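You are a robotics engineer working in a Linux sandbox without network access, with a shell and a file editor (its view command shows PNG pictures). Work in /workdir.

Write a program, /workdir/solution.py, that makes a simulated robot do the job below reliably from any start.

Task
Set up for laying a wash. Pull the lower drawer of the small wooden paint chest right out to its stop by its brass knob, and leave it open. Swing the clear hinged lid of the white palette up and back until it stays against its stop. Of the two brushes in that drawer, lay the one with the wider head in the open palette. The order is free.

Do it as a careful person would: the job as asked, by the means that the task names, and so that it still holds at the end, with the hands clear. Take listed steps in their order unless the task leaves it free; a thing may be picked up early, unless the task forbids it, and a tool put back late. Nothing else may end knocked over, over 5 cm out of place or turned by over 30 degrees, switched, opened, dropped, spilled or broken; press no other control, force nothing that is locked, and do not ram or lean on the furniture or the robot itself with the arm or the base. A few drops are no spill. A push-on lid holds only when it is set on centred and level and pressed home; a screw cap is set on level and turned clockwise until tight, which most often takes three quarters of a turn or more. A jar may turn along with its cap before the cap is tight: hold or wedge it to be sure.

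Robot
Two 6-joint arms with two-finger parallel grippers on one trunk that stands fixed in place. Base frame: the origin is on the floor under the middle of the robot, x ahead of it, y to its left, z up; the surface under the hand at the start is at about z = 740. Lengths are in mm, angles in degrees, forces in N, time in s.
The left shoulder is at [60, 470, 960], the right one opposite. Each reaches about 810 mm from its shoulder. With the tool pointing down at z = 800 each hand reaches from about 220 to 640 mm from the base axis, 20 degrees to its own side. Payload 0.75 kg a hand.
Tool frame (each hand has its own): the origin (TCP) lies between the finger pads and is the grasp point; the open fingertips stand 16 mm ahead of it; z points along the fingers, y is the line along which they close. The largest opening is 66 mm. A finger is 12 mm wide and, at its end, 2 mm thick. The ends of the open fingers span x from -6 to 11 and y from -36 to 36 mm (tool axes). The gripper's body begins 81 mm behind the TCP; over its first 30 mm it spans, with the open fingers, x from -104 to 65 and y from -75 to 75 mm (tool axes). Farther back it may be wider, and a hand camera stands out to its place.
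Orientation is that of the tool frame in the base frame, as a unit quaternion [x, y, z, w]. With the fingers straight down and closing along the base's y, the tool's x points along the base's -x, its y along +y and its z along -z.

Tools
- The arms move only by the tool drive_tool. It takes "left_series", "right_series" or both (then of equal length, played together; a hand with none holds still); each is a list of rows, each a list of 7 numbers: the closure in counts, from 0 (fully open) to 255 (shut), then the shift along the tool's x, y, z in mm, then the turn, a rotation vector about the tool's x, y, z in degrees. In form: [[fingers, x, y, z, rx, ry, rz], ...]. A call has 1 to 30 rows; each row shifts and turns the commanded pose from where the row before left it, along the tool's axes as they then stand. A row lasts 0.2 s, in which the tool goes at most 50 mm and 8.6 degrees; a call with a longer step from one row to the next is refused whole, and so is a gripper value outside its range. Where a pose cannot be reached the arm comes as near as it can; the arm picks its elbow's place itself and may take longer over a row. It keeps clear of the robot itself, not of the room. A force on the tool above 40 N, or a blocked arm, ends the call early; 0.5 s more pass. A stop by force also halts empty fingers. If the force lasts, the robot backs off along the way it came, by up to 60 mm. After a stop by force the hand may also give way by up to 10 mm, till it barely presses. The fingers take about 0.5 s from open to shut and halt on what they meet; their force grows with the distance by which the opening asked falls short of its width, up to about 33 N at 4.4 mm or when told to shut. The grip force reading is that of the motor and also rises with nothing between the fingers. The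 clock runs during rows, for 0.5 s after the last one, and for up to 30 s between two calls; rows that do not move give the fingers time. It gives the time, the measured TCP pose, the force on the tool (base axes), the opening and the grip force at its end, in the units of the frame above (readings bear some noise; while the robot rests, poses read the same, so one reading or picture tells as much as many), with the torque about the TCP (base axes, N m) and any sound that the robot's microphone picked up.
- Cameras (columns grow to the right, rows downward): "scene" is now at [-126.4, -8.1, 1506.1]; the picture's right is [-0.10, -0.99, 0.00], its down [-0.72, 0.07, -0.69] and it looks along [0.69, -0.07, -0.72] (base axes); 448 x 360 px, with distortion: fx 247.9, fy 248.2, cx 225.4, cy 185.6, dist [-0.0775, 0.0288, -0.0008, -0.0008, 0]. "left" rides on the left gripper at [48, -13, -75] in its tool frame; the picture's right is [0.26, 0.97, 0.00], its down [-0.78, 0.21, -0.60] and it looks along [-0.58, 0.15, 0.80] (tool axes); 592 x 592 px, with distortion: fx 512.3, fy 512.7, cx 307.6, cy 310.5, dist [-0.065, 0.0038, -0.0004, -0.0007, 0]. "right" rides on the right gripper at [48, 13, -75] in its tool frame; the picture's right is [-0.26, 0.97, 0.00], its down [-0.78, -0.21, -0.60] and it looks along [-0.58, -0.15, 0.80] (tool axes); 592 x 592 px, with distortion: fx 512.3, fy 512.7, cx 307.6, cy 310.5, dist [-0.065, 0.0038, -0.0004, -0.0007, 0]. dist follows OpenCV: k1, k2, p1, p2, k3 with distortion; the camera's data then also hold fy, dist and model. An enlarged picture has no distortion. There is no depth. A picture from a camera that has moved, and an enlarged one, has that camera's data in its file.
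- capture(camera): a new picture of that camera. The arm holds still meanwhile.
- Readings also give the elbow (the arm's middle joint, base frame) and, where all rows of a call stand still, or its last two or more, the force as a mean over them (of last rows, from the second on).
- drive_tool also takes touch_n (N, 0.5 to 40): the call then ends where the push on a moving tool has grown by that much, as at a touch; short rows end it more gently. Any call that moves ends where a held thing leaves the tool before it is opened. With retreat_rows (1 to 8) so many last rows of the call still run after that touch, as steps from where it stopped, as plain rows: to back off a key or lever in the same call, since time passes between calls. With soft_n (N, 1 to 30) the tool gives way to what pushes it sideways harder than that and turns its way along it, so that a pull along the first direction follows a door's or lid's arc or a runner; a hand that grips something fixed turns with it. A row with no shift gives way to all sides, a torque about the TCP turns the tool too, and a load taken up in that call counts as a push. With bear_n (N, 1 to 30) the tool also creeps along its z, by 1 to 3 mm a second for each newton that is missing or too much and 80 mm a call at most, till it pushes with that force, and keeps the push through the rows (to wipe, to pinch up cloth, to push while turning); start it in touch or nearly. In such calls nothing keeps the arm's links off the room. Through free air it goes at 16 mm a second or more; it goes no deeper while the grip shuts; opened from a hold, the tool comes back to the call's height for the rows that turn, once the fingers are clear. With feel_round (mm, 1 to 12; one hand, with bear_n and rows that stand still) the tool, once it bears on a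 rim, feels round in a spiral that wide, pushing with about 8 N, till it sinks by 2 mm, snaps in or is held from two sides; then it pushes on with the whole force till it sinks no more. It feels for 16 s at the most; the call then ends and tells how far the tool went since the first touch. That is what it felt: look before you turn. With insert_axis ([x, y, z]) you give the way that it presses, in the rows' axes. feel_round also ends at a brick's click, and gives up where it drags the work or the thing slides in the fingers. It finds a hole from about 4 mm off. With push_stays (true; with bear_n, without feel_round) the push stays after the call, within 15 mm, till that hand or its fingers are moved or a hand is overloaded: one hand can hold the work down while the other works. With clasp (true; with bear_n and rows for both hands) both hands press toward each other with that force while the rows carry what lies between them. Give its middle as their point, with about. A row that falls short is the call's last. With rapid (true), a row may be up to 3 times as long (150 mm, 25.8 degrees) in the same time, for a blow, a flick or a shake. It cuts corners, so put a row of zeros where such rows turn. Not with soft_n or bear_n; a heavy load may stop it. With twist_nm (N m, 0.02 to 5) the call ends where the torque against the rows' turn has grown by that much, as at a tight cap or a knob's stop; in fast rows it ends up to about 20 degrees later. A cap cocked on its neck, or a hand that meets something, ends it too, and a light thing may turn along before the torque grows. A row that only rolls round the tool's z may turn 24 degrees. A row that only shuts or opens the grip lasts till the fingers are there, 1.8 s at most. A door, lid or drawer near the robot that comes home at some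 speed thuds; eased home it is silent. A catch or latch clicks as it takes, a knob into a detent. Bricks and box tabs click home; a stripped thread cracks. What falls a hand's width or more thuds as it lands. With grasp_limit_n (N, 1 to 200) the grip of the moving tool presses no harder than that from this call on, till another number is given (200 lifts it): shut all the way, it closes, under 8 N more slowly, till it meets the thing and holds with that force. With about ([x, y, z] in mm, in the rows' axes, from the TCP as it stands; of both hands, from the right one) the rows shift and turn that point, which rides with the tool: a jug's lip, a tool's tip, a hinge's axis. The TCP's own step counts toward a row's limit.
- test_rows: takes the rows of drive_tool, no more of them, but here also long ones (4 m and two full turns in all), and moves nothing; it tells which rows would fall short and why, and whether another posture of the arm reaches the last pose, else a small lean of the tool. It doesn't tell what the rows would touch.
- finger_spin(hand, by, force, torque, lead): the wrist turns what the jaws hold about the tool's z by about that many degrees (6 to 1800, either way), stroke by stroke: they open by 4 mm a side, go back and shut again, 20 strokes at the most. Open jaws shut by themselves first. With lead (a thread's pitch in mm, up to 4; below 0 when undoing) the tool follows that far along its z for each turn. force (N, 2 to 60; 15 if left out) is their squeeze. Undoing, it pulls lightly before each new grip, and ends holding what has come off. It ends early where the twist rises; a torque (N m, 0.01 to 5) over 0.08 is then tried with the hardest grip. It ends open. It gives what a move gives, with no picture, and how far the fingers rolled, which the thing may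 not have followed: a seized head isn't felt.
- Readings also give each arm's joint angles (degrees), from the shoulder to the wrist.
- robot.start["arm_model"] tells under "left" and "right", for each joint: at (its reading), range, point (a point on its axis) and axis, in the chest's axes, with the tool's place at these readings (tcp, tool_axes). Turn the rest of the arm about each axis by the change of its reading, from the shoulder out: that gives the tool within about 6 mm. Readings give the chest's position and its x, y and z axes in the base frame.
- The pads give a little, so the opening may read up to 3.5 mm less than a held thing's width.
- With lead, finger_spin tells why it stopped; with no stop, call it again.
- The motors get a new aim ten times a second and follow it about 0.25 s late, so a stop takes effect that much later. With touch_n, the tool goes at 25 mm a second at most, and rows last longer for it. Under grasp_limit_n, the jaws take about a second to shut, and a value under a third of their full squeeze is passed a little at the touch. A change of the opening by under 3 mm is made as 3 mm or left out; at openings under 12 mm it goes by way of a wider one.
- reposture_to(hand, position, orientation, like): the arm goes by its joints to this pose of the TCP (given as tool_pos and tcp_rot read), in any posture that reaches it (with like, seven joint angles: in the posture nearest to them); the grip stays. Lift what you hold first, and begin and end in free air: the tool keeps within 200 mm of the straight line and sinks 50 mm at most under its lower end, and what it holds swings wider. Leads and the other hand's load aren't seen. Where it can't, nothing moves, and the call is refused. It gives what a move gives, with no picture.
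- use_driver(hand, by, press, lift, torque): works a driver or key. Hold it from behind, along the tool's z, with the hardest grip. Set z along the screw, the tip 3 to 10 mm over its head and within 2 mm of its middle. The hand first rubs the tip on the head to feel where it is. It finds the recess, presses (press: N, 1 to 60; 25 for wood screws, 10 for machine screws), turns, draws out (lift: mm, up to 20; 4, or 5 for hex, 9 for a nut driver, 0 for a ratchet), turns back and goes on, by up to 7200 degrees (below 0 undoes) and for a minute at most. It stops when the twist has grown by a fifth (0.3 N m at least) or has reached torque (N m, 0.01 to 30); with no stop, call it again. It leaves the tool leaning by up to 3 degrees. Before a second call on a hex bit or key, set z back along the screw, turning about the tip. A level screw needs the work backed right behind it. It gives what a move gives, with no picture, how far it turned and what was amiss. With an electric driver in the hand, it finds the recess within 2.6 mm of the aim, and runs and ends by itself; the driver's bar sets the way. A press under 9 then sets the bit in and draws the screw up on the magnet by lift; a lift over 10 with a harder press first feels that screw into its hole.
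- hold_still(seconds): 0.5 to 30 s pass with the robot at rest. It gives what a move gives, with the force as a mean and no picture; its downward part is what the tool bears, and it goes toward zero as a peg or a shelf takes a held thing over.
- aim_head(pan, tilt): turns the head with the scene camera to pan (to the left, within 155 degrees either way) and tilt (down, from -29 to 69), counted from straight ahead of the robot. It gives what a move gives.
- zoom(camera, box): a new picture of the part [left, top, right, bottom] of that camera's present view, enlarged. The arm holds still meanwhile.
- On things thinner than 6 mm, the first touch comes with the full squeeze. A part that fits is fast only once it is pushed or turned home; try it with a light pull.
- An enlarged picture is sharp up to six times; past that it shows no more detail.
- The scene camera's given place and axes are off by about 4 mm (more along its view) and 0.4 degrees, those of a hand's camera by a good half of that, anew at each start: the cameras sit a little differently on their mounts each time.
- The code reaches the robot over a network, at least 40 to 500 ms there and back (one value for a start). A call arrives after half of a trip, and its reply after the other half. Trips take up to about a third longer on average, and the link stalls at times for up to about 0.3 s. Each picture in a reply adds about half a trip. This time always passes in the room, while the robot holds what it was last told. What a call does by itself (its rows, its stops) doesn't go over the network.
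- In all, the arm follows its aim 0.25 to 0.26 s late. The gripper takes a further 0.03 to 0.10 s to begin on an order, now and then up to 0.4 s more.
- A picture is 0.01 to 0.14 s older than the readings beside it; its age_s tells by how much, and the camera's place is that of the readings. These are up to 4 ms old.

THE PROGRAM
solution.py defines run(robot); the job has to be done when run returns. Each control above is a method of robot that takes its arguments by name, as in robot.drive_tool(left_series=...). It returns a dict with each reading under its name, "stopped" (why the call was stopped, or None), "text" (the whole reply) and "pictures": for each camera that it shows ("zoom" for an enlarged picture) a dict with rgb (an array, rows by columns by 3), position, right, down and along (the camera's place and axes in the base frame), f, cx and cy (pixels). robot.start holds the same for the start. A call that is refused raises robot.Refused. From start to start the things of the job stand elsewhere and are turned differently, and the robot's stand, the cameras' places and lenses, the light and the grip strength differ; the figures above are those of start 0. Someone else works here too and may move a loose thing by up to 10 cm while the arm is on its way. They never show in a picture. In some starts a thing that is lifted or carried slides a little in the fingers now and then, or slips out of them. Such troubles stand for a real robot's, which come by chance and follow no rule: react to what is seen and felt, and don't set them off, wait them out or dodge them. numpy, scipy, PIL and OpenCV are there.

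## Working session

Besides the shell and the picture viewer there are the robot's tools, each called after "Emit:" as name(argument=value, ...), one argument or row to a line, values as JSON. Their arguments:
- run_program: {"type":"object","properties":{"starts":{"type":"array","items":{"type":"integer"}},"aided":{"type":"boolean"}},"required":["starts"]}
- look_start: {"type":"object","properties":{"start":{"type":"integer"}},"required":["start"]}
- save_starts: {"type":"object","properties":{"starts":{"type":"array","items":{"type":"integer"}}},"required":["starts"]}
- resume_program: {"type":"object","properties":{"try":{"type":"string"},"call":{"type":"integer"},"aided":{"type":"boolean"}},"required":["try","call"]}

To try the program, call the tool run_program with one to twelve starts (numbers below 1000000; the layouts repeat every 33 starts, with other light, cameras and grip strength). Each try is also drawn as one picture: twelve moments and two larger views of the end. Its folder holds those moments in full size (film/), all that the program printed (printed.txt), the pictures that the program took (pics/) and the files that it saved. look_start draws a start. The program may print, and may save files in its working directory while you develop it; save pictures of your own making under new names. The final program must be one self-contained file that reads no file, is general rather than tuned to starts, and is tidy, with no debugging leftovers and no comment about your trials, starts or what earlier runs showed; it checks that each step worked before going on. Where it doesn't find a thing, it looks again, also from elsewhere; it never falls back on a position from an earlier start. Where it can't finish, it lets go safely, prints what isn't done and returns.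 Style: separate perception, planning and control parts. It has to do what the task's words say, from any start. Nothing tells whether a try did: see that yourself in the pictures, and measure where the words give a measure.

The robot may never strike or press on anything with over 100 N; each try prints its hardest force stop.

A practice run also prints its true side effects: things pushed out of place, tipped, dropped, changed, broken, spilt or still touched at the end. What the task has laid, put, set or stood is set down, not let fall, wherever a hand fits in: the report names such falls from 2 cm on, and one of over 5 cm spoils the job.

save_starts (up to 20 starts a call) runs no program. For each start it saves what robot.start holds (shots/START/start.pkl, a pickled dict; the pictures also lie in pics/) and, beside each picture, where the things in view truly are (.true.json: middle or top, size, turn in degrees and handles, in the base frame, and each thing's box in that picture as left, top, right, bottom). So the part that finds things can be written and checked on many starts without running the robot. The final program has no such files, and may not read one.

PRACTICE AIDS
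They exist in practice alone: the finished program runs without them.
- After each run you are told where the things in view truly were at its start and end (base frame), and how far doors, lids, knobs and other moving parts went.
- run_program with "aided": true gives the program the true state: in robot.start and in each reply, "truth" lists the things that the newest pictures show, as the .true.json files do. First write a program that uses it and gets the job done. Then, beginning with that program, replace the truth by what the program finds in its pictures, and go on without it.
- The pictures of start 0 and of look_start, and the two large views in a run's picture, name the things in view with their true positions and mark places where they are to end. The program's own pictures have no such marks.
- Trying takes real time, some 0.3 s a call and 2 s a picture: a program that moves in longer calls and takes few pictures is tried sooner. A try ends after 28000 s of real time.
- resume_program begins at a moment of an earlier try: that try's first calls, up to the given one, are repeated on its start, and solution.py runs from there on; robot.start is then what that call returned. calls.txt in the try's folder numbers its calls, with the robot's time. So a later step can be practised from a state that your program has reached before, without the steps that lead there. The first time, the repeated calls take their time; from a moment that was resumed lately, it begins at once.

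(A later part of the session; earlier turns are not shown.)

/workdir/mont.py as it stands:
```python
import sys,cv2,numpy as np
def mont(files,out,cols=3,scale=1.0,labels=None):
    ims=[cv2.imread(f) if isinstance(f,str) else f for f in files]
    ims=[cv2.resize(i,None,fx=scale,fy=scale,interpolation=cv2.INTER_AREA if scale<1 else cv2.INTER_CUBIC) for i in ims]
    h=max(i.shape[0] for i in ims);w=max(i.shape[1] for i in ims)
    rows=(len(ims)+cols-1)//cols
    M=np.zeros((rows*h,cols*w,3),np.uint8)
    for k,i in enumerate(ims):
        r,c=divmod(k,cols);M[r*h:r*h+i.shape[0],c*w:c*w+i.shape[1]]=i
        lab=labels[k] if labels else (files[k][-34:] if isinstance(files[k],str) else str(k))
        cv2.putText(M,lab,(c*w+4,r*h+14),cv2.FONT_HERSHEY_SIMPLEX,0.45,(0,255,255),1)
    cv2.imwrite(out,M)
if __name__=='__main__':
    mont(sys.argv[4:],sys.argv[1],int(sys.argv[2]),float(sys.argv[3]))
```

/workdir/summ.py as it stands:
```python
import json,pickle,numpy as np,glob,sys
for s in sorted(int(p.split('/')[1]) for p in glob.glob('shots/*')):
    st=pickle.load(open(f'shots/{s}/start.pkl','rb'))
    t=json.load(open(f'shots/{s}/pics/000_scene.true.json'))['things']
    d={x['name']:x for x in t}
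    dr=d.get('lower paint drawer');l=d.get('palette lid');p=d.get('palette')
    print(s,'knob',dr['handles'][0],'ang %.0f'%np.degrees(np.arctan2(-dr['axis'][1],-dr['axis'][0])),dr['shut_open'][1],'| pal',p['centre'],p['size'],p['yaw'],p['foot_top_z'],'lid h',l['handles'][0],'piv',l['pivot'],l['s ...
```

View /workdir/v/a.png

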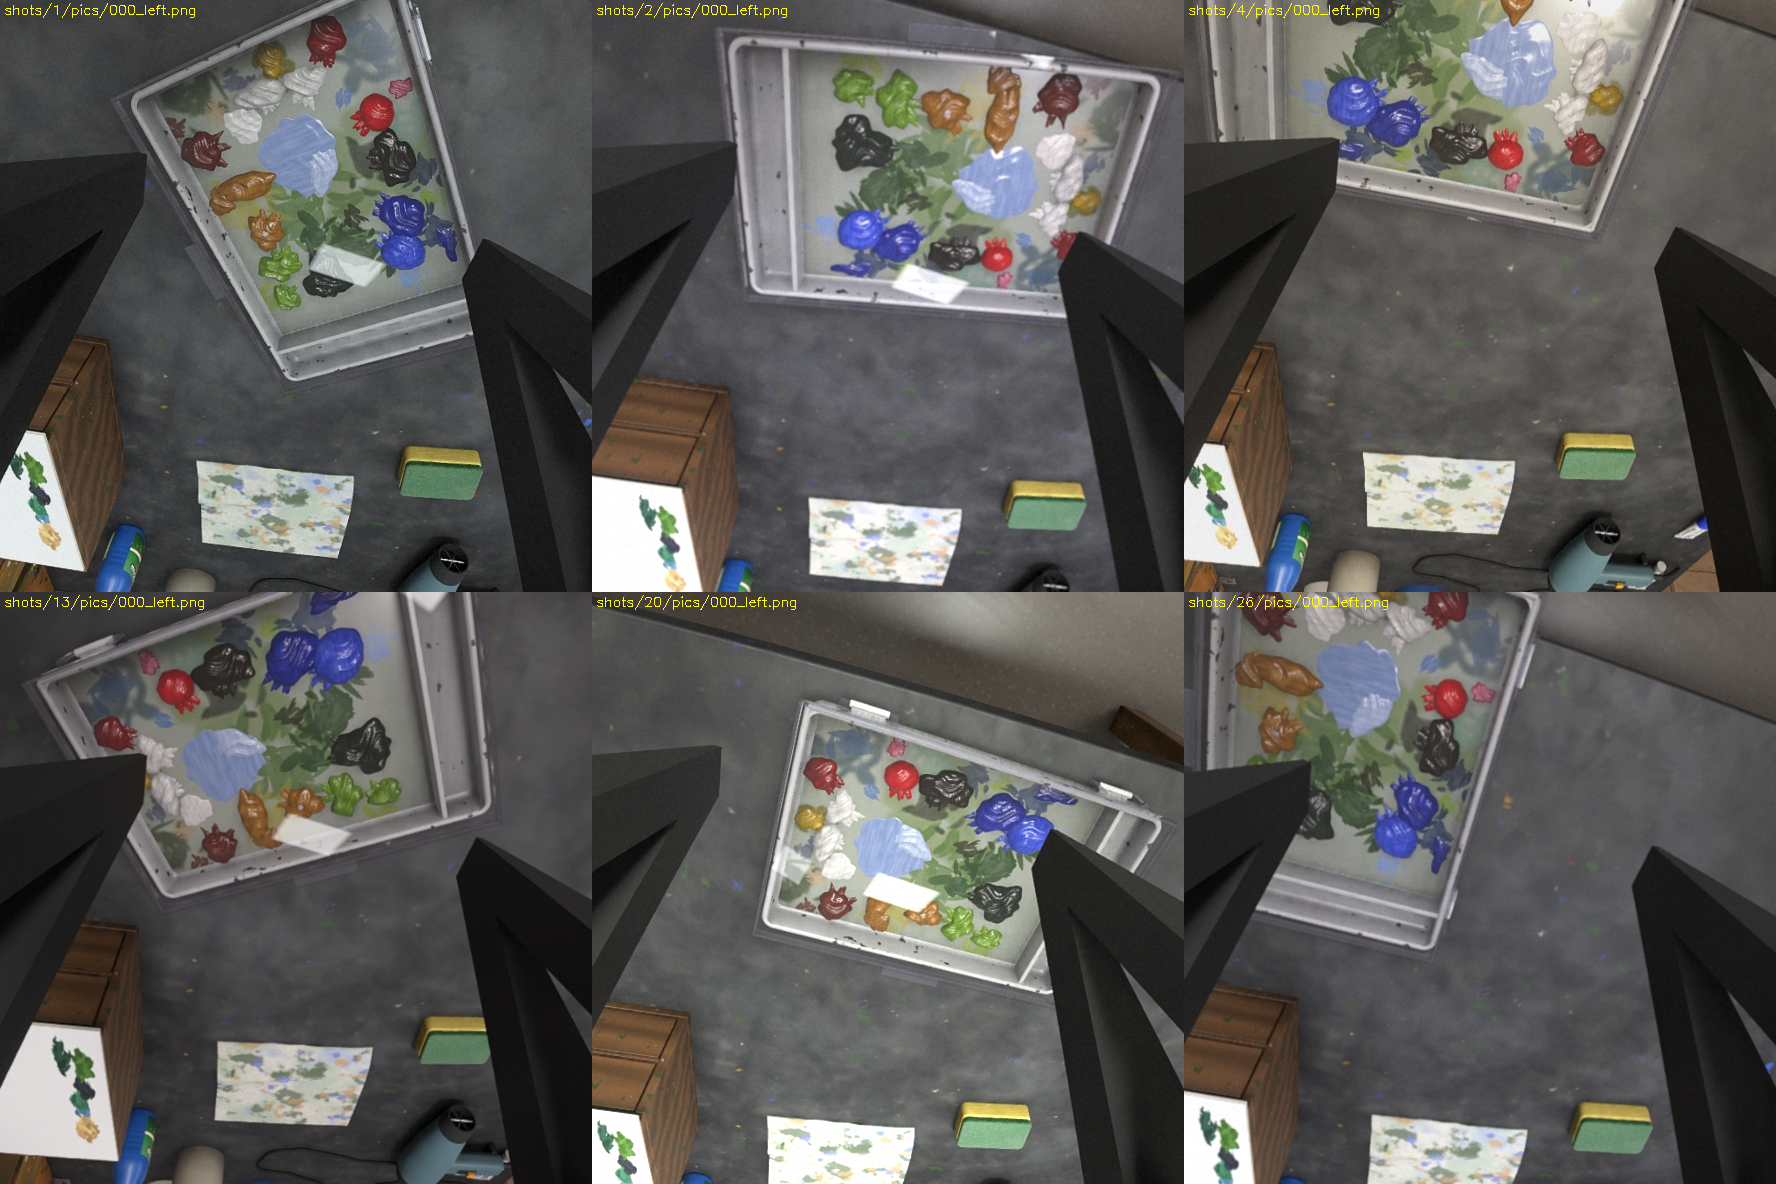

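```bash
cd /workdir; cat > solution.py <<'E'
import numpy as np, pickle, os, sys
def run(robot):
    print(os.getcwd(), os.listdir('.'), os.path.exists('/workdir/mont.py'))
    print([a for a in dir(robot) if not a.startswith('_')])
    print(robot.start.get('truth'))
    def show(r):
        print('---'); print(r['text']); print([k for k in r], {c:{a:(b if a!='rgb' else b.shape) for a,b in p.items()} for c,p in r['pictures'].items()})
    show(robot.zoom(camera='scene',box=[170,165,282,255]))
    robot.zoom(camera='scene',box=[210,90,322,180])
    robot.zoom(camera='scene',box=[270,60,382,150])
    show(robot.drive_tool(right_series=[[0,0,0,0,0,0,0]]*3))
    for k in range(3):
        r=robot.drive_tool(right_series=[[0,0,0,0,0,0,0]]*3); print(r['right_tool_pos'],r['right_tcp_rot'],r['clock'])
    for d in ([-20,0,0],[20,0,0],[0,0,20],[0,0,-20],[0,20,0],[0,-20,0],[0,0,-.4],[0,0,-.4],[0,0,-.4],[0,0,-.4],[0,0,-.4],[0,0,-.4],[0,0,0],[0,0,0]):
        r=robot.drive_tool(right_series=[[0]+d+[0,0,0]]*5); print(d,r['right_tool_pos'],r['right_tcp_rot'],r['right_contact_force'],r['clock'],r['stopped'])
    show(robot.test_rows(right_series=[[0,-100,0,100,0,0,0],[0,-300,0,100,0,0,0]]))
    show(robot.capture(camera='right'))
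    show(robot.drive_tool(right_series=[[255,0,0,0,0,0,0]]*1))
    robot.capture(camera='right')
    show(robot.zoom(camera='right',box=[100,100,400,400]))
    show(robot.aim_head(pan=-30,tilt=45))
    robot.capture(camera='scene')
E
```

```text
(no output)
```

Emit:
run_program(
  starts=[0],
  aided=true,
)

```text
start 0: the program ran to its end; ended at 30 s after 28 calls; force stops 0; side effects: lower drawer was not taken as far as it goes; picture: runs/003_start0/film.png
truly, at the start (base frame, mm): lower paint drawer middle [834.0, -291.0, 769.0], slid to 0.0 (shut 0.0, open 155.0); palette lid middle [444.0, -77.0, 784.0], turned to -0.0 degrees (shut 0.0, open 109.0); palette middle [447.0, -77.0, 756.0], turned 175.0 degrees
truly, at the end (base frame, mm): lower paint drawer middle [834.0, -291.0, 769.0], slid to 0.0 (shut 0.0, open 155.0); palette lid middle [444.0, -77.0, 784.0], turned to -0.0 degrees (shut 0.0, open 109.0); palette middle [447.0, -77.0, 756.0], turned 175.0 degrees
truly, parts that move: lower paint drawer slides from 0 (shut) to 155 (open) mm: 0 at the start, 0 to 0 on the way, 0 at the end; palette lid turns from 0 (shut) to 109 (open) degrees: -0 at the start, -0 to -0 on the way, -0 at the end; upper paint drawer slides from 0 (shut) to 155 (open) mm: 0 at the start, 0 to 0 on the way, 0 at the end
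01]
right_contact_force: [-4.2, -1.4, -7.8]
right_mean force: [-2.63, -1.2, -7.69]
right_torque: [0.18, -0.33, -0.03]
right_gripper_width: 0.0
right_grasp_force: 24.5
right_joint angles: [28.4, 1.4, 0.0, 80.7, -0.2, 99.3, 28.3]
right_elbow: [119.0, -437.8, 1258.0]
right joints allow a turn about the tool's z of: [140.0, -200.0]
chest position: [-0.0, 0.0, 959.9]
chest axes: [[1.0, 0.0, 0.0], [0.0, 1.0, 0.0], [0.0, 0.0, 1.0]]
head pan, tilt: [-5.7, 46.4]
['stopped', 'text', 'clock', 'left_tool_pos', 'left_tcp_rot', 'left_contact_force', 'left_mean force', 'left_torque', 'left_gripper_width', 'left_grasp_force', 'left_joint angles', 'left_elbow', 'right_tool_pos', 'right_tcp_rot', 'right_contact_force', 'right_mean force', 'right_torque', 'right_gripper_width', 'right_grasp_force', 'right_joint angles', 'right_elbow', "right joints allow a turn about the tool's z of", 'chest position', 'chest axes', 'head pan, tilt', 'truth', 'pictures'] {}
---
1.94 times; it has an f, cx and cy of its own
['stopped', 'text', '1.94 times; it has an f, cx and cy of its own', 'truth', 'pictures'] {'zoom': {'position': array([ 330.1, -285.1, 1176.1]), 'right': array([ 0.2553,  0.9667, -0.018 ]), 'down': array([ 0.7855, -0.1965,  0.5869]), 'along': array([ 0.5638, -0.1639, -0.8095]), 'f': 992.2, 'cx': 410.4, 'cy': 416.2, 'age_s': 0.043, 'rgb': (592, 592, 3)}}
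---
clock: 29.9
left_tool_pos: [396.7, 469.7, 1089.0]
left_tcp_rot: [-0.001, 1.0, 0.0, -0.004]
left_contact_force: [0.4, 0.5, 0.5]
left_torque: [0.04, -0.02, -0.01]
left_gripper_width: 66.0
left_grasp_force: 0.1
left_joint angles: [0.1, -3.8, 0.0, 88.8, 0.0, 95.5, 0.1]
left_elbow: [100.0, 470.1, 1262.9]
right_tool_pos: [376.6, -299.8, 1100.5]
right_tcp_rot: [0.0, 1.0, -0.007, -0.009]
right_contact_force: [1.6, 1.4, -3.9]
right_torque: [0.12, -0.21, -0.02]
right_gripper_width: 0.0
right_grasp_force: 24.3
right_joint angles: [28.4, 1.4, 0.0, 80.6, -0.2, 99.3, 28.3]
right_elbow: [119.0, -437.8, 1258.0]
chest position: [-0.0, 0.0, 959.9]
chest axes: [[1.0, 0.0, 0.0], [0.0, 1.0, 0.0], [0.0, 0.0, 1.0]]
head pan, tilt: [-30.0, 45.0]
['stopped', 'text', 'clock', 'left_tool_pos', 'left_tcp_rot', 'left_contact_force', 'left_torque', 'left_gripper_width', 'left_grasp_force', 'left_joint angles', 'left_elbow', 'right_tool_pos', 'right_tcp_rot', 'right_contact_force', 'right_torque', 'right_gripper_width', 'right_grasp_force', 'right_joint angles', 'right_elbow', 'chest position', 'chest axes', 'head pan, tilt', 'truth', 'pictures'] {}
```

```bash
cd /workdir/runs/003_start0; ls -R . | head -60; head -c 7000 printed.txt; cat calls.txt | cut -c1-150 | head -12
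```

```text
.:
calls.txt
film
film.png
pics
printed.txt
solution.py

./film:
00_0s.png
01_5s.png
02_5s.png
03_11s.png
04_18s.png
05_18s.png
06_24s.png
07_24s.png
08_30s.png
09_30s.png
10_30s.png
11_30s.png

./pics:
000_left.json
000_left.png
000_right.json
000_right.png
000_scene.json
000_scene.png
001_zoom.json
001_zoom.png
002_zoom.json
002_zoom.png
003_zoom.json
003_zoom.png
027_right.json
027_right.png
029_right.json
029_right.png
030_zoom.json
030_zoom.png
033_scene.json
033_scene.png
/workdir/runs/003_start0 ['.link', 'solution.py', 'printed.txt', 'pics'] True
['Refused', 'start']
[{'name': 'lower paint drawer', 'centre': [834.0, -291.0, 769.0], 'handles': [[727.0, -300.0, 781.0]], 'moves': 'slides', 'axis': [-1.0, -0.08, 0.0], 'now': 0.0, 'shut_open': [0.0, 155.0]}, {'name': 'palette lid', 'centre': [444.0, -77.0, 784.0], 'handles': [[326.0, -67.0, 780.0]], 'moves': 'turns', 'axis': [0.08, 1.0, 0.0], 'pivot': [560.0, -86.0, 753.0], 'now': -0.0, 'shut_open': [0.0, 109.0]}, {'name': 'palette', 'centre': [447.0, -77.0, 756.0], 'size': [214.0, 312.0, 33.0], 'yaw': 175.0, 'tilt': 0, 'foot_top_z': [740.0, 773.0]}]
---
3.95 times; it has an f, cx and cy of its own
['stopped', 'text', '3.95 times; it has an f, cx and cy of its own', 'truth', 'pictures'] {'zoom': {'position': array([-126.4,   -8.1, 1506.1]), 'right': array([-0.0995, -0.995 ,  0.    ]), 'down': array([-0.7209,  0.0721, -0.6893]), 'along': array([ 0.6858, -0.0686, -0.7245]), 'f': 978.7, 'cx': 221.3, 'cy': 81.6, 'age_s': 0.038, 'rgb': (358, 448, 3)}}
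---
clock: 1.5
left_tool_pos: [396.4, 469.6, 1088.5]
left_tcp_rot: [-0.001, 1.0, 0.001, -0.005]
left_contact_force: [0.7, -0.6, 2.7]
left_mean force: [0.82, -0.51, 1.55]
left_torque: [0.11, 0.22, -0.02]
left_gripper_width: 66.0
left_grasp_force: 0.1
left_joint angles: [0.1, -3.8, 0.0, 89.0, 0.0, 95.5, 0.2]
left_elbow: [100.0, 470.1, 1262.9]
right_tool_pos: [375.7, -300.6, 1093.5]
right_tcp_rot: [0.0, 1.0, -0.003, -0.004]
right_contact_force: [-0.8, -0.3, -0.4]
right_mean force: [-0.75, -0.71, -0.05]
right_torque: [0.04, 0.11, 0.03]
right_gripper_width: 66.0
right_grasp_force: 0.0
right_joint angles: [28.2, 0.5, 0.0, 83.0, 0.0, 97.1, 28.1]
right_elbow: [115.0, -441.0, 1259.0]
right joints allow a turn about the tool's z of: [140.0, -200.0]
chest position: [-0.0, 0.0, 959.9]
chest axes: [[1.0, 0.0, 0.0], [0.0, 1.0, 0.0], [0.0, 0.0, 1.0]]
head pan, tilt: [-5.7, 46.4]
['stopped', 'text', 'clock', 'left_tool_pos', 'left_tcp_rot', 'left_contact_force', 'left_mean force', 'left_torque', 'left_gripper_width', 'left_grasp_force', 'left_joint angles', 'left_elbow', 'right_tool_pos', 'right_tcp_rot', 'right_contact_force', 'right_mean force', 'right_torque', 'right_gripper_width', 'right_grasp_force', 'right_joint angles', 'right_elbow', "right joints allow a turn about the tool's z of", 'chest position', 'chest axes', 'head pan, tilt', 'truth', 'pictures'] {}
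[375.8, -300.6, 1093.5] [0.0, 1.0, -0.003, -0.004] 2.7
[375.8, -300.6, 1093.5] [0.0, 1.0, -0.003, -0.004] 3.8
[375.8, -300.6, 1093.5] [0.0, 1.0, -0.003, -0.004] 5.0
[-20, 0, 0] [472.5, -300.9, 1094.3] [0.0, 1.0, -0.002, -0.002] [-18.6, -7.1, -11.1] 6.6 None
[20, 0, 0] [379.1, -300.8, 1088.2] [0.0, 1.0, -0.007, -0.011] [14.8, 6.5, 8.8] 8.2 None
[0, 0, 20] [374.9, -301.8, 996.0] [0.0, 1.0, -0.003, -0.004] [5.4, 2.7, 4.7] 9.7 None
[0, 0, -20] [376.1, -300.4, 1085.7] [0.0, 1.0, -0.007, -0.011] [-2.0, -1.4, -8.4] 11.3 None
[0, 20, 0] [374.2, -202.5, 1094.1] [0.0, 1.0, -0.003, -0.001] [-12.2, -11.9, -11.2] 12.9 None
[0, -20, 0] [377.8, -297.4, 1086.3] [0.0, 1.0, -0.008, -0.011] [14.1, 8.4, 8.0] 14.4 None
[0, 0, -0.4] [377.5, -298.7, 1086.5] [0.0, 1.0, -0.009, -0.012] [1.7, 1.6, -6.7] 16.0 None
[0, 0, -0.4] [376.9, -299.0, 1089.4] [0.0, 1.0, -0.009, -0.012] [-0.5, 0.3, -8.8] 17.6 None
[0, 0, -0.4] [377.1, -298.9, 1091.4] [0.0, 1.0, -0.008, -0.012] [-1.2, 0.0, -8.3] 19.1 None
[0, 0, -0.4] [376.8, -299.5, 1093.7] [0.0, 1.0, -0.008, -0.011] [-1.6, 1.1, -8.7] 20.7 None
[0, 0, -0.4] [376.5, -299.2, 1095.8] [0.0, 1.0, -0.008, -0.011] [-3.2, 0.0, -9.1] 22.3 None
[0, 0, -0.4] [376.3, -299.8, 1097.4] [0.0, 1.0, -0.008, -0.011] [-1.9, -1.0, -9.5] 23.8 None
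[0, 0, 0] [376.4, -299.7, 1098.2] [0.0, 1.0, -0.008, -0.01] [-0.8, 0.6, -7.7] 25.4 None
[0, 0, 0] [376.5, -299.8, 1098.7] [0.0, 1.0, -0.007, -0.01] [0.2, 0.2, -5.2] 27.0 None
---
right hand would fall short: row 2 (row 2: the arm is stretched; short by 181.0 mm and 0.0 degrees; no clear posture reaches the last pose from here)
['stopped', 'text', 'right hand would fall short', 'truth', 'pictures'] {}
---
taken
['stopped', 'text', 'taken', 'truth', 'pictures'] {'right': {'position': array([ 329.9, -284.9, 1174.7]), 'right': array([ 0.2551,  0.9668, -0.0193]), 'down': array([ 0.7865, -0.1958,  0.5858]), 'along': array([ 0.5625, -0.1645, -0.8103]), 'f': 512.3, 'cx': 307.6, 'cy': 310.5, 'fy': 512.7, 'dist': array([-0.065 ,  0.0038, -0.0004, -0.0007,  0.    ]), 'model': 'radial', 'age_s': 0.049, 'rgb': (592, 592, 3)}}
---
clock: 28.3
left_tool_pos: [396.7, 469.7, 1089.0]
left_tcp_rot: [-0.001, 1.0, 0.0, -0.004]
left_contact_force: [0.6, -0.6, -0.6]
left_mean force: [-0.56, -0.38, 0.1]
left_torque: [0.03, 0.01, 0.06]
left_gripper_width: 66.0
left_grasp_force: 0.1
left_joint angles: [0.1, -3.8, 0.0, 88.9, 0.0, 95.5, 0.1]
left_elbow: [100.0, 470.1, 1262.9]
right_tool_pos: [376.5, -299.8, 1100.1]
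right_tcp_rot: [0.0, 1.0, -0.007, -0.01]
right_contact_force: [-4.2, -1.4, -7.8]
right_mean force: [-2.63, -1.2, -7.69]
right_torque: [0.18, -0.33, -0.03]
right_gripper_width: 0.0
right_grasp_force: 24.5
right_joint angles: [28.4, 1.4, 0.0, 80.7, -0.2, 99.3, 28.3]
right_elbow: [119.0, -437.8, 1258.0]
right joints allow a turn about the tool's z of: [140.0, -200.0]
chest position: [-0.0, 0.0, 959.9]
chest axes: [[1.0, 0.0, 0.0], [0.0, 1.0, 0.0], [0.0, 0.0, 1.0]]
head pan, tilt: [-5.7, 46.4]
['stopped', 'text', 'clock', 'left_tool_pos', 'left_tcp_rot', 'left_contact_force', 'left_mean force', 'left_torque', 'left_gripper_width', 'left_grasp_force', 'left_joint angles', 'left_elbow', 'right_tool_pos', 'right_tcp_rot', 'right_contact_force', 'right_mean force', 'right_torque', 'right_gripper_width', 'right_grasp_force', 'right_joint angles', 'right_elbow', "right joints allow a turn about the tool's z of", 'chest position', 'chest axes', 'head pan, tilt', 'truth', 'pictures'] {}
---
1.94 times; it has an f, cx and cy of its own
['stopped', 'text', '1.94 times; it has an f, cx and cy of its own', 'truth', 'pictures'] {'zoom': {'position': array([ 330.1, -285.1, 1176.1]), 'right': array([ 0.2553,  0.9667, -0.018 ]), 'down': array([ 0.7855, -0.1965,  0.5869]), 'along': array([ 0.5638, -0.1639, -0.8095]), 'f': 992.2, 'cx': 410.4, 'cy': 416.2, 'age_s': 0.043, 'rgb': (592, 592, 3)}}
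---
clock: 29.9
left_tool_pos: [396.7, 469.7, 1089.0]
left_tcp_rot: [-0.001, 1.0, 0.0, -0.004]
left_contact_force: [0.4, 0.5, 0.5]
left_torque: [0.04, -0.02, -0.01]
left_gripper_width: 66.0
left_grasp_force: 0.1
left_joint angles: [0.1, -3.8, 0.0, 88.8, 0.0, 95.5, 0.1]
left_elbow: [100.0, 470.1, 1262.9]
right_tool_pos: [376.6, -299.8, 1100.5]
right_tcp_rot: [0.0, 1.0, -0.007, -0.009]
right_contact_force: [1.6, 1.4, -3.9]
right_torque: [0.12, -0.21, -0.02]
right_gripper_width: 0.0
right_grasp_force: 24.3
right_joint angles: [28.4, 1.4, 0.0, 80.6, -0.2, 99.3, 28.3]
right_elbow: [119.0, -437.8, 1258.0]
chest position: [-0.0, 0.0, 959.9]
chest axes: [[1.0, 0.0, 0.0], [0.0, 1.0, 0.0], [0.0, 0.0, 1.0]]
head pan, tilt: 1 0.1 s zoom
2 0.2 s zoom
3 0.3 s zoom
4 1.5 s drive_tool
5 2.7 s drive_tool
6 3.8 s drive_tool
7 5.0 s drive_tool
8 6.6 s drive_tool
9 8.2 s drive_tool
10 9.7 s drive_tool
11 11.3 s drive_tool
12 12.9 s drive_tool
```

View /workdir/runs/003_start0/film.png

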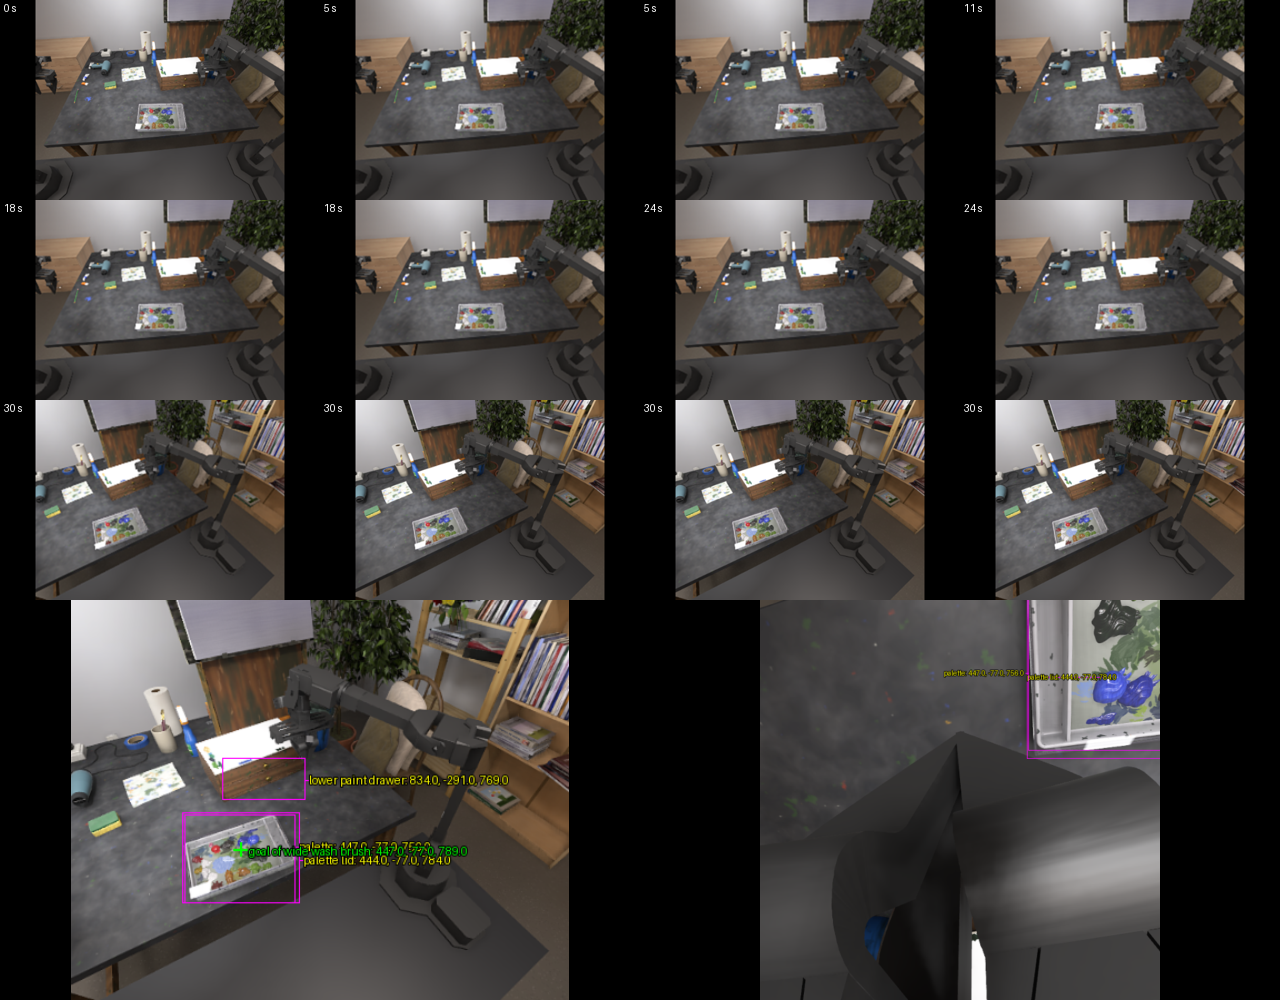

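```bash
cd /workdir; python3 mont.py v/a.png 2 2 runs/003_start0/pics/00[123]_zoom.png
```

```text
(no output)
```

View /workdir/v/a.png

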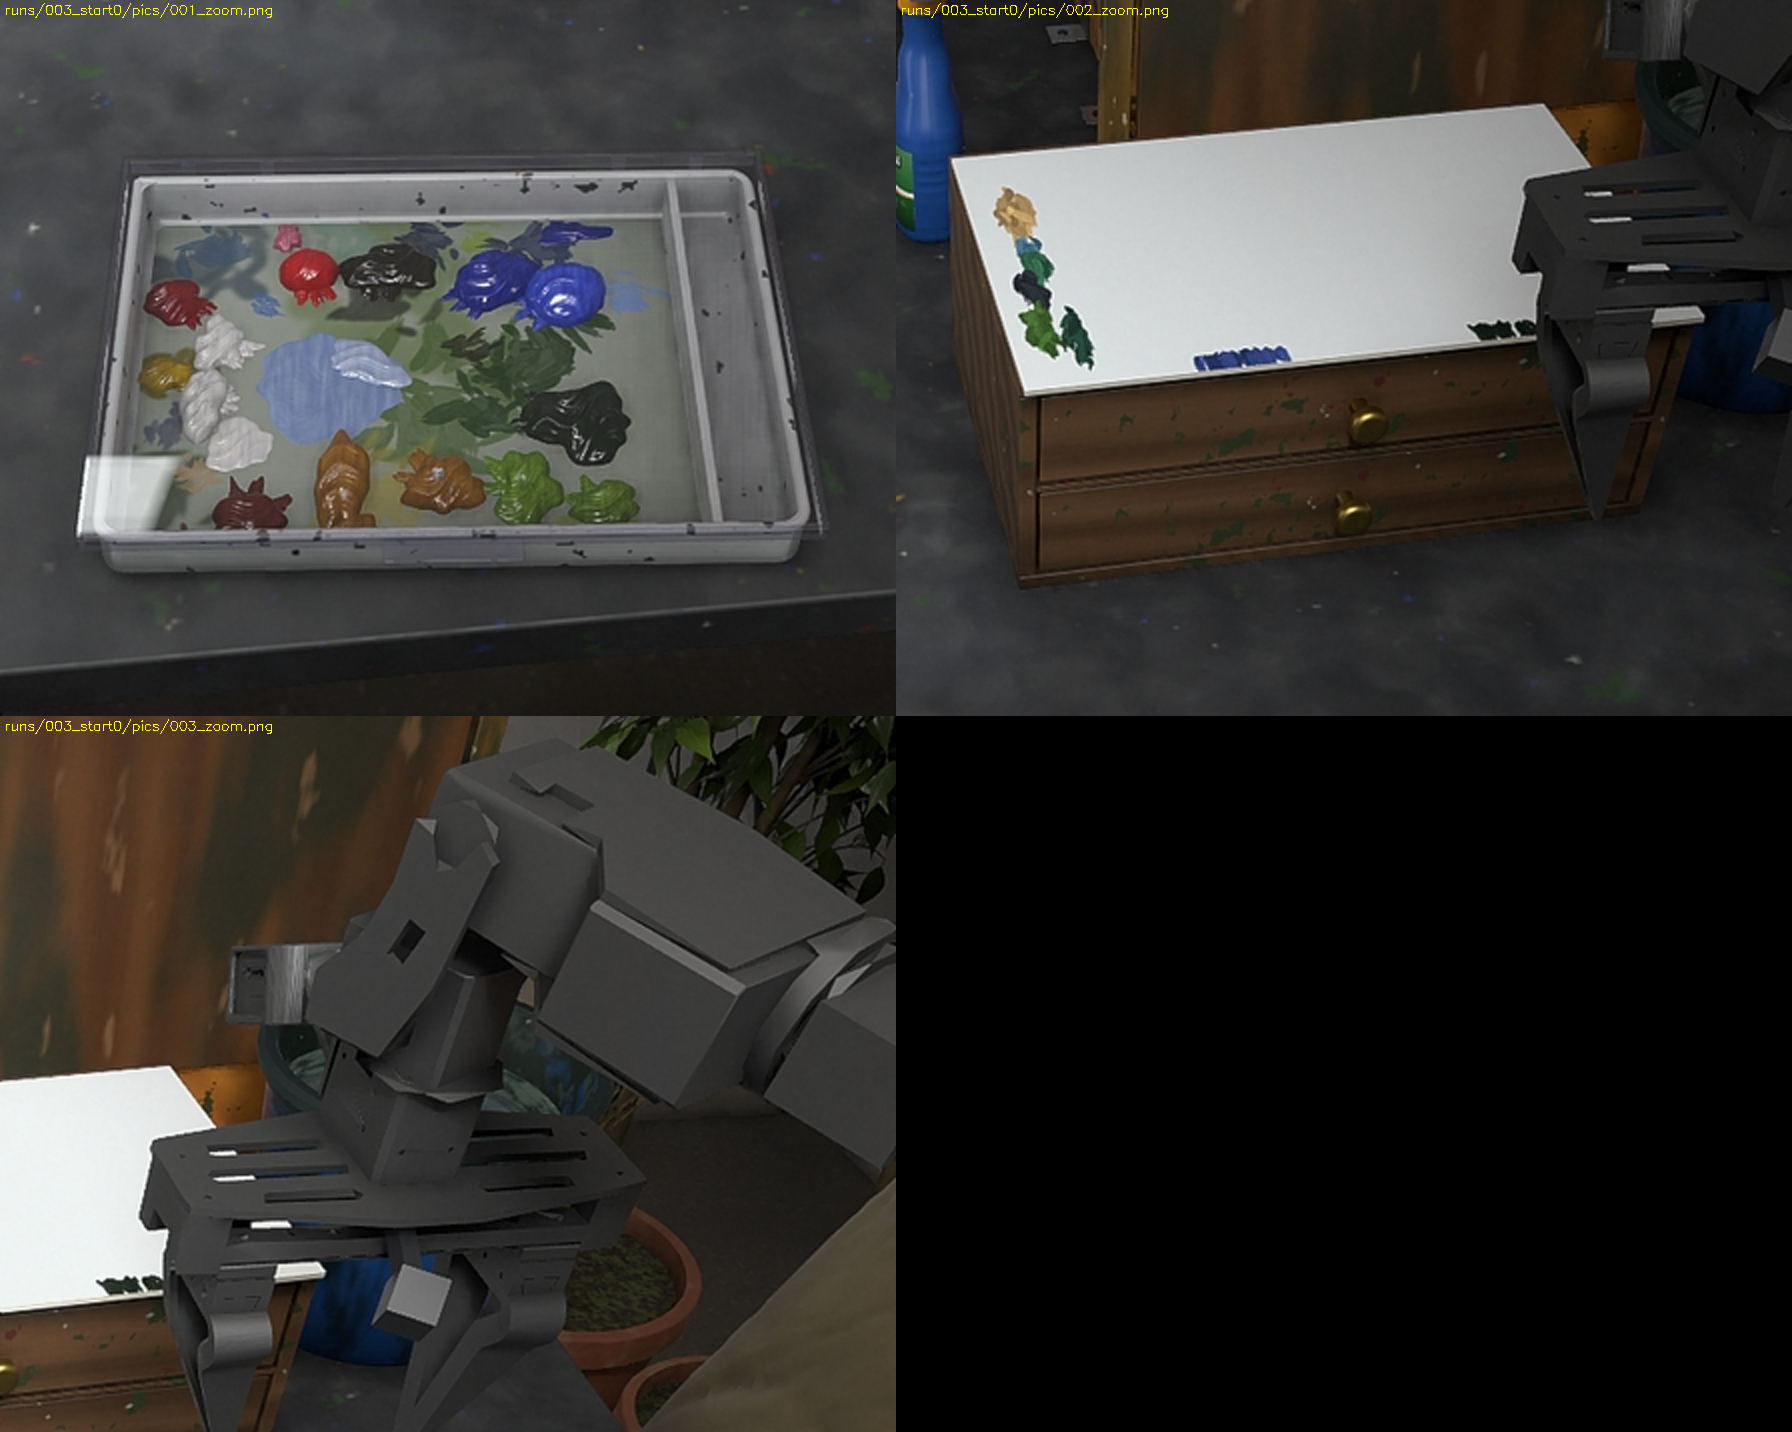

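```bash
cd /workdir
mkdir -p dev; cat > dev/kin.py <<'E'
import numpy as np
from scipy.spatial.transform import Rotation as Rot
SIDE={'left':1.0,'right':-1.0}
UP=np.array([0,0,1.0])
LOW=np.array([-175,-104,2,-175,-105,-175.]);HIGH=np.array([175,70,178,175,126,175.])
def unit(v): v=np.asarray(v,float); return v/np.linalg.norm(v)
def heading(a): a=np.radians(a); return np.array([np.cos(a),np.sin(a),0])
def turn(axis,deg): return Rot.from_rotvec(unit(axis)*np.radians(deg)).as_matrix()
def pose(R,p):
    T=np.eye(4);T[:3,:3]=R;T[:3,3]=p;return T
def rx(a): c,s=np.cos(a),np.sin(a); return np.array([[1,0,0],[0,c,-s],[0,s,c]])
def ry(a): c,s=np.cos(a),np.sin(a); return np.array([[c,0,s],[0,1,0],[-s,0,c]])
def rz(a): c,s=np.cos(a),np.sin(a); return np.array([[c,-s,0],[s,c,0],[0,0,1]])
FL=ry(np.pi/2)
def tool_rot(az,dip,roll=0):
    return rz(np.radians(az))@ry(np.radians(dip))@rx(np.radians(roll))@FL
def shoulder(h): return np.array([60,470*SIDE[h],960.])
def signs(h): s=-SIDE[h]; return np.array([s,1,1,s,1,s])
def fk(h,q):
    a=np.radians(np.asarray(q)*signs(h))
    R=rz(a[0])@ry(a[1]); e=shoulder(h)+R@[59.55,0,300]
    R=R@ry(a[2]-np.pi/2); w=e+R[:,0]*300
    R=R@rx(a[3])@ry(a[4])@rx(a[5])
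    return pose(R@FL,w+R[:,0]*199.8)
def ik(h,T,flip=1):
    w=T[:3,3]-199.8*T[:3,2]-shoulder(h)
    a0=np.arctan2(w[1],w[0]); r=np.hypot(w[0],w[1]); d=np.hypot(r,w[2]); L=np.hypot(59.55,300)
    if d>L+300-1: return None
    el=np.arctan2(w[2],r)+np.arccos((L*L+d*d-9e4)/(2*L*d))
    a1=np.arctan2(300,59.55)-el
    fp=np.arctan2(L*np.sin(el)-w[2],r-L*np.cos(el))
    a2=fp-a1+np.pi/2
    M=(rz(a0)@ry(fp)).T@T[:3,:3]@FL.T
    a4=flip*np.arccos(np.clip(M[0,0],-1,1))
    a3=np.arctan2(flip*M[1,0],-flip*M[2,0]); a5=np.arctan2(flip*M[0,1],flip*M[0,2])
    return np.degrees([a0,a1,a2,a3,a4,a5])*signs(h)
def read_pose(r,h): return pose(Rot.from_quat(r[h+'_tcp_rot']).as_matrix(),r[h+'_tool_pos'])
def read_q(r,h): return np.delete(np.array(r[h+'_joint angles']),2)
class Arm:
    def __init__(s,robot,h):
        s.robot=robot;s.h=h;s.r=robot.start;s.cmd=read_pose(s.r,h);s.grip=0 if s.r[h+'_gripper_width']>60 else 255
    @property
    def T(s): return read_pose(s.r,s.h)
    @property
    def q(s): return read_q(s.r,s.h)
    def log(s,tag):
        r=s.r;h=s.h
        e=s.T[:3,3]-s.cmd[:3,3]
        extra=[l for l in r['text'].split('\n') if not l.startswith(('left_','right_','clock','chest','head','left joints','right joints'))]
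        print(f"{tag} t={r['clock']} p={r[h+'_tool_pos']} e={np.round(e,1)} F={r[h+'_contact_force']} w={r[h+'_gripper_width']} g={r[h+'_grasp_force']} q={np.round(s.q).astype(int)}",r['stopped'] or '',extra or '')
    def jump(s,T,flip=None):
        qs=[q for q in (ik(s.h,T,f) for f in ([flip] if flip else [1,-1])) if q is not None and (q>LOW).all() and (q<HIGH).all()]
        q=min(qs,key=lambda q:abs(q[3])+.5*abs(q[5]))
        s.r=s.robot.reposture_to(hand=s.h,position=T[:3,3].tolist(),orientation=Rot.from_matrix(T[:3,:3]).as_quat().tolist(),like=np.insert(q,2,0).tolist())
        s.cmd=T.copy(); s.log('jump %s'%np.round(q))
    def go(s,Ts,step=30,grip=None,tag='go',rest=0,**kw):
        if isinstance(Ts,np.ndarray): Ts=[Ts]
        if grip is not None: s.grip=grip
        rows=[];A=s.cmd
        for B in Ts:
            rv=Rot.from_matrix(A[:3,:3].T@B[:3,:3]).as_rotvec(); d=B[:3,3]-A[:3,3]
            n=int(max(1,np.ceil(np.linalg.norm(d)/step),np.ceil(np.degrees(np.linalg.norm(rv))/6)))
            for k in range(n):
                R=A[:3,:3]@Rot.from_rotvec(rv*k/n).as_matrix()
                rows.append([s.grip]+(R.T@d/n).tolist()+np.degrees(rv/n).tolist())
            A=B
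        rows+=[[s.grip,0,0,0,0,0,0]]*rest
        s.cmd=A.copy()
        for k in range(0,len(rows),30):
            s.r=s.robot.drive_tool(**{s.h+'_series':rows[k:k+30]},**kw)
            if s.r['stopped']:
                s.log(tag); s.cmd=s.T; return False
        s.log(tag); return True
E
cat > dev/cam.py <<'E'
import numpy as np,cv2,json
class Cam:
    def __init__(s,p):
        s.rgb=p.get('rgb');s.pos=np.array(p['position'],float)
        R=np.array([p['right'],p['down'],p['along']],float).T
        u,_,vt=np.linalg.svd(R);s.R=u@vt
        s.K=np.array([[p['f'],0,p['cx']],[0,p.get('fy',p['f']),p['cy']],[0,0,1.]]);s.dist=np.array(p.get('dist',np.zeros(5)),float)
    def proj(s,P):
        Q=(np.asarray(P,float).reshape(-1,3)-s.pos)@s.R
        return cv2.projectPoints(Q,np.zeros(3),np.zeros(3),s.K,s.dist)[0].reshape(-1,2)
    def ray(s,uv):
        n=cv2.undistortPoints(np.asarray(uv,float).reshape(-1,1,2),s.K,s.dist).reshape(-1,2)
        return np.c_[n,np.ones(len(n))]@s.R.T
    def at_z(s,uv,z):
        d=s.ray(uv);return s.pos+d*((z-s.pos[2])/d[:,2:])
def load(f):
    p=json.load(open(f[:-4]+'.json'));p['rgb']=cv2.imread(f)[:,:,::-1].copy();return p
E
python3 - <<'E'
import sys;sys.path.insert(0,'dev')
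from kin import *
import pickle
for s in (0,1,3,6,9):
    st=pickle.load(open(f'shots/{s}/start.pkl','rb'))
    for h in SIDE:
        T=read_pose(st,h);q=read_q(st,h);F=fk(h,q)
        print(h,q,np.round(F[:3,3]-T[:3,3],1),np.round(ik(h,T)-q,1))
E
cat > solution.py <<'E'
import sys;sys.path.insert(0,'/workdir/dev')
from kin import *
def run(robot):
    tr={t['name']:t for t in robot.start['truth']}
    k=np.array(tr['lower paint drawer']['handles'][0]);out=unit(tr['lower paint drawer']['axis']);az=np.degrees(np.arctan2(-out[1],-out[0]))
    a=Arm(robot,'right')
    R=tool_rot(az,33)
    a.jump(pose(R,k+out*100+UP*170),-1)
    robot.capture(camera='right')
    a.go(pose(R,k-R[:,2]*80));robot.capture(camera='right')
    a.go(pose(R,k-R[:,2]*40),10);robot.capture(camera='right')
    a.go(pose(R,k-R[:,2]*10),10);robot.capture(camera='right')
    a.go(pose(R,k),10);robot.capture(camera='right')
    a.go(a.cmd,grip=255);robot.capture(camera='right')
    robot.capture(camera='scene')
    for i in range(1,7):
        if not a.go(pose(R,k+out*28*i),7): break
    robot.capture(camera='right')
    a.go(a.cmd,grip=0);robot.capture(camera='right')
    a.go(pose(R,a.cmd[:3,3]-R[:,2]*30))
    a.go(pose(R,a.cmd[:3,3]+UP*200));robot.capture(camera='right')
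    a.jump(pose(tool_rot(az,100),k+out*170+UP*180),1);print(robot.capture(camera='right')['truth'])
    a.jump(pose(tool_rot(0,90),[330,-600,1050]),1)
    from cam import Cam
    c=Cam(robot.capture(camera='scene')['pictures']['scene']);u,v=c.proj(k+out*60)[0]
    print(robot.zoom(camera='scene',box=[u-50,v-40,u+50,v+40])['truth'])
E
```

```text
left [ 0.1 -3.8 89.  -0.1 95.5  0.2] [-0.5  0.3  0.1] [ 0.1  0.   0.  -0.  -0.1  0.1]
right [28.2  0.5 83.   0.  97.1 28.1] [0.  0.  0.1] [ 0.  -0.   0.1 -0.1 -0.1  0.1]
left [ 6.050e+01  1.910e+01  5.780e+01 -1.000e-01  1.039e+02  6.050e+01] [ 0.6  0.4 -0.4] [ 0.1  0.  -0.1  0.1  0.   0. ]
right [38.5 -1.2 85.1  0.  96.8 38.3] [-0.5  0.2 -0.1] [-0.1 -0.   0.   0.  -0.1  0. ]
left [6.020e+01 1.560e+01 6.290e+01 1.000e-01 1.021e+02 6.010e+01] [-0.4 -0.3 -0.1] [-0.1 -0.   0.  -0.  -0.  -0.1]
right [-45.4   2.6  83.4  -0.1  96.1 -45.3] [-0.  -0.1 -0.1] [ 0.  -0.1  0.   0.  -0.1  0. ]
left [-1.000e-01 -5.120e+01  1.576e+02  1.000e-01  6.330e+01 -1.000e-01] [-0.1  0.1 -0.2] [-0.  -0.  -0.   0.1  0.  -0.1]
right [ 2.000e-01 -5.180e+01  1.576e+02 -1.000e-01  6.320e+01  2.000e-01] [0.2 0.2 0.1] [-0.  -0.1  0.  -0.1 -0.   0.1]
left [ 61.3  25.5  47.7   0.  107.5  61.3] [0.2 0.1 0.4] [ 0.  0.  0. -0.  0.  0.]
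right [39.1  1.3 82.  -0.1 97.2 38.9] [-0.   0.1  0.1] [ 0.   0.  -0.  -0.   0.   0.1]
```

Emit:
run_program(
  starts=[2],
  aided=true,
)

```text
start 2: the program ran to its end; ended at 22 s after 25 calls; force stops 0; side effects: lower drawer was not taken as far as it goes; picture: runs/004_start2/film.png
truly, at the start (base frame, mm): lower paint drawer middle [784.0, -241.0, 769.0], slid to 0.0 (shut 0.0, open 155.0); palette lid middle [386.0, 110.0, 784.0], turned to -0.0 degrees (shut 0.0, open 109.0); palette middle [389.0, 111.0, 756.0], turned -172.0 degrees
truly, at the end (base frame, mm): lower paint drawer middle [785.0, -239.0, 769.0], slid to 0.0 (shut 0.0, open 155.0); palette lid middle [386.0, 110.0, 784.0], turned to -0.0 degrees (shut 0.0, open 109.0); palette middle [389.0, 111.0, 756.0], turned -172.0 degrees
truly, parts that move: lower paint drawer slides from 0 (shut) to 155 (open) mm: 0 at the start, 0 to 0 on the way, 0 at the end; palette lid turns from 0 (shut) to 109 (open) degrees: -0 at the start, -0 to -0 on the way, -0 at the end; upper paint drawer slides from 0 (shut) to 155 (open) mm: 0 at the start, 0 to 0 on the way, 0 at the end
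2.4 -20.1] F=[-12.2, -4.9, 4.5] w=0.0 g=25.5 q=[ 25  53  84  61 -20 -48] stopped in row 3 (right hand): the held thing left the tool; the commanded pose is now the measured one ['stopped in row 3 (right hand): the held thing left the tool; the commanded pose is now the measured one']
go t=14.0 p=[660.1, -254.0, 761.1] e=[0.5 0.6 0.2] F=[-6.6, -0.7, 4.0] w=65.8 g=0.1 q=[ 25  53  83  62 -19 -48]  
go t=14.9 p=[633.2, -257.6, 760.9] e=[ -1.3  -1.  -16.3] F=[14.5, 6.0, -11.1] w=65.8 g=0.2 q=[ 26  50  92  51 -23 -36]  
go t=16.9 p=[635.0, -259.9, 957.6] e=[  0.5  -3.3 -19.6] F=[-1.2, -0.6, -7.8] w=65.8 g=0.1 q=[  26   26   90  120  -20 -110]  
jump [23. 36. 55.  3. 98. 19.] t=20.2 p=[505.3, -262.8, 954.3] e=[-2.2  0.8 -6.7] F=[-19.4, -8.3, -4.6] w=65.8 g=0.1 q=[24 37 56  4 98 19]  
[{'name': 'lower paint drawer', 'centre': [785.0, -239.0, 769.0], 'handles': [[678.0, -248.0, 781.0]], 'moves': 'slides', 'axis': [-1.0, -0.08, 0.0], 'now': 0.0, 'shut_open': [0.0, 155.0]}, {'name': 'palette lid', 'centre': [386.0, 110.0, 784.0], 'handles': [[269.0, 93.0, 780.0]], 'moves': 'turns', 'axis': [-0.15, 0.99, 0.0], 'pivot': [501.0, 127.0, 753.0], 'now': -0.0, 'shut_open': [0.0, 109.0]}, {'name': 'palette', 'centre': [389.0, 111.0, 756.0], 'size': [214.0, 312.0, 33.0], 'yaw': -172.0, 'tilt': 0, 'foot_top_z': [740.0, 773.0]}, {'name': 'upper paint drawer', 'centre': [785.0, -239.0, 835.0], 'handles': [[678.0, -248.0, 847.0]], 'moves': 'slides', 'axis': [-1.0, -0.08, 0.0], 'now': 0.0, 'shut_open': [0.0, 155.0]}, {'name': 'test board', 'centre': [806.0, -236.0, 890.0], 'size': [245.0, 385.0, 4.0], 'yaw': -176.0, 'tilt': 0, 'foot_top_z': [888.0, 892.0]}, {'name': 'paint chest', 'centre': [818.0, -237.0, 814.0], 'size': [244.0, 390.0, 149.0], 'yaw': -176.0, 'tilt': 0, 'foot_top_z': [740.0, 888.0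]}]
jump [-26. -11. 104.   0.  87. -26.] t=22.1 p=[332.7, -600.0, 1042.5] e=[ 2.7  0.  -7.5] F=[12.0, -4.5, 5.3] w=65.8 g=0.0 q=[-26 -10 104   0  87 -26]  
[{'name': 'lower paint drawer', 'centre': [785.0, -239.0, 769.0], 'handles': [[678.0, -248.0, 781.0]], 'moves': 'slides', 'axis': [-1.0, -0.08, 0.0], 'now': 0.0, 'shut_open': [0.0, 155.0]}, {'name': 'palette lid', 'centre': [386.0, 110.0, 784.0], 'handles': [[269.0, 93.0, 780.0]], 'moves': 'turns', 'axis': [-0.15, 0.99, 0.0], 'pivot': [501.0, 127.0, 753.0], 'now': -0.0, 'shut_open': [0.0, 109.0]}, {'name': 'palette', 'centre': [389.0, 111.0, 756.0], 'size': [214.0, 312.0, 33.0], 'yaw': -172.0, 'tilt': 0, 'foot_top_z': [740.0, 773.0]}]
```

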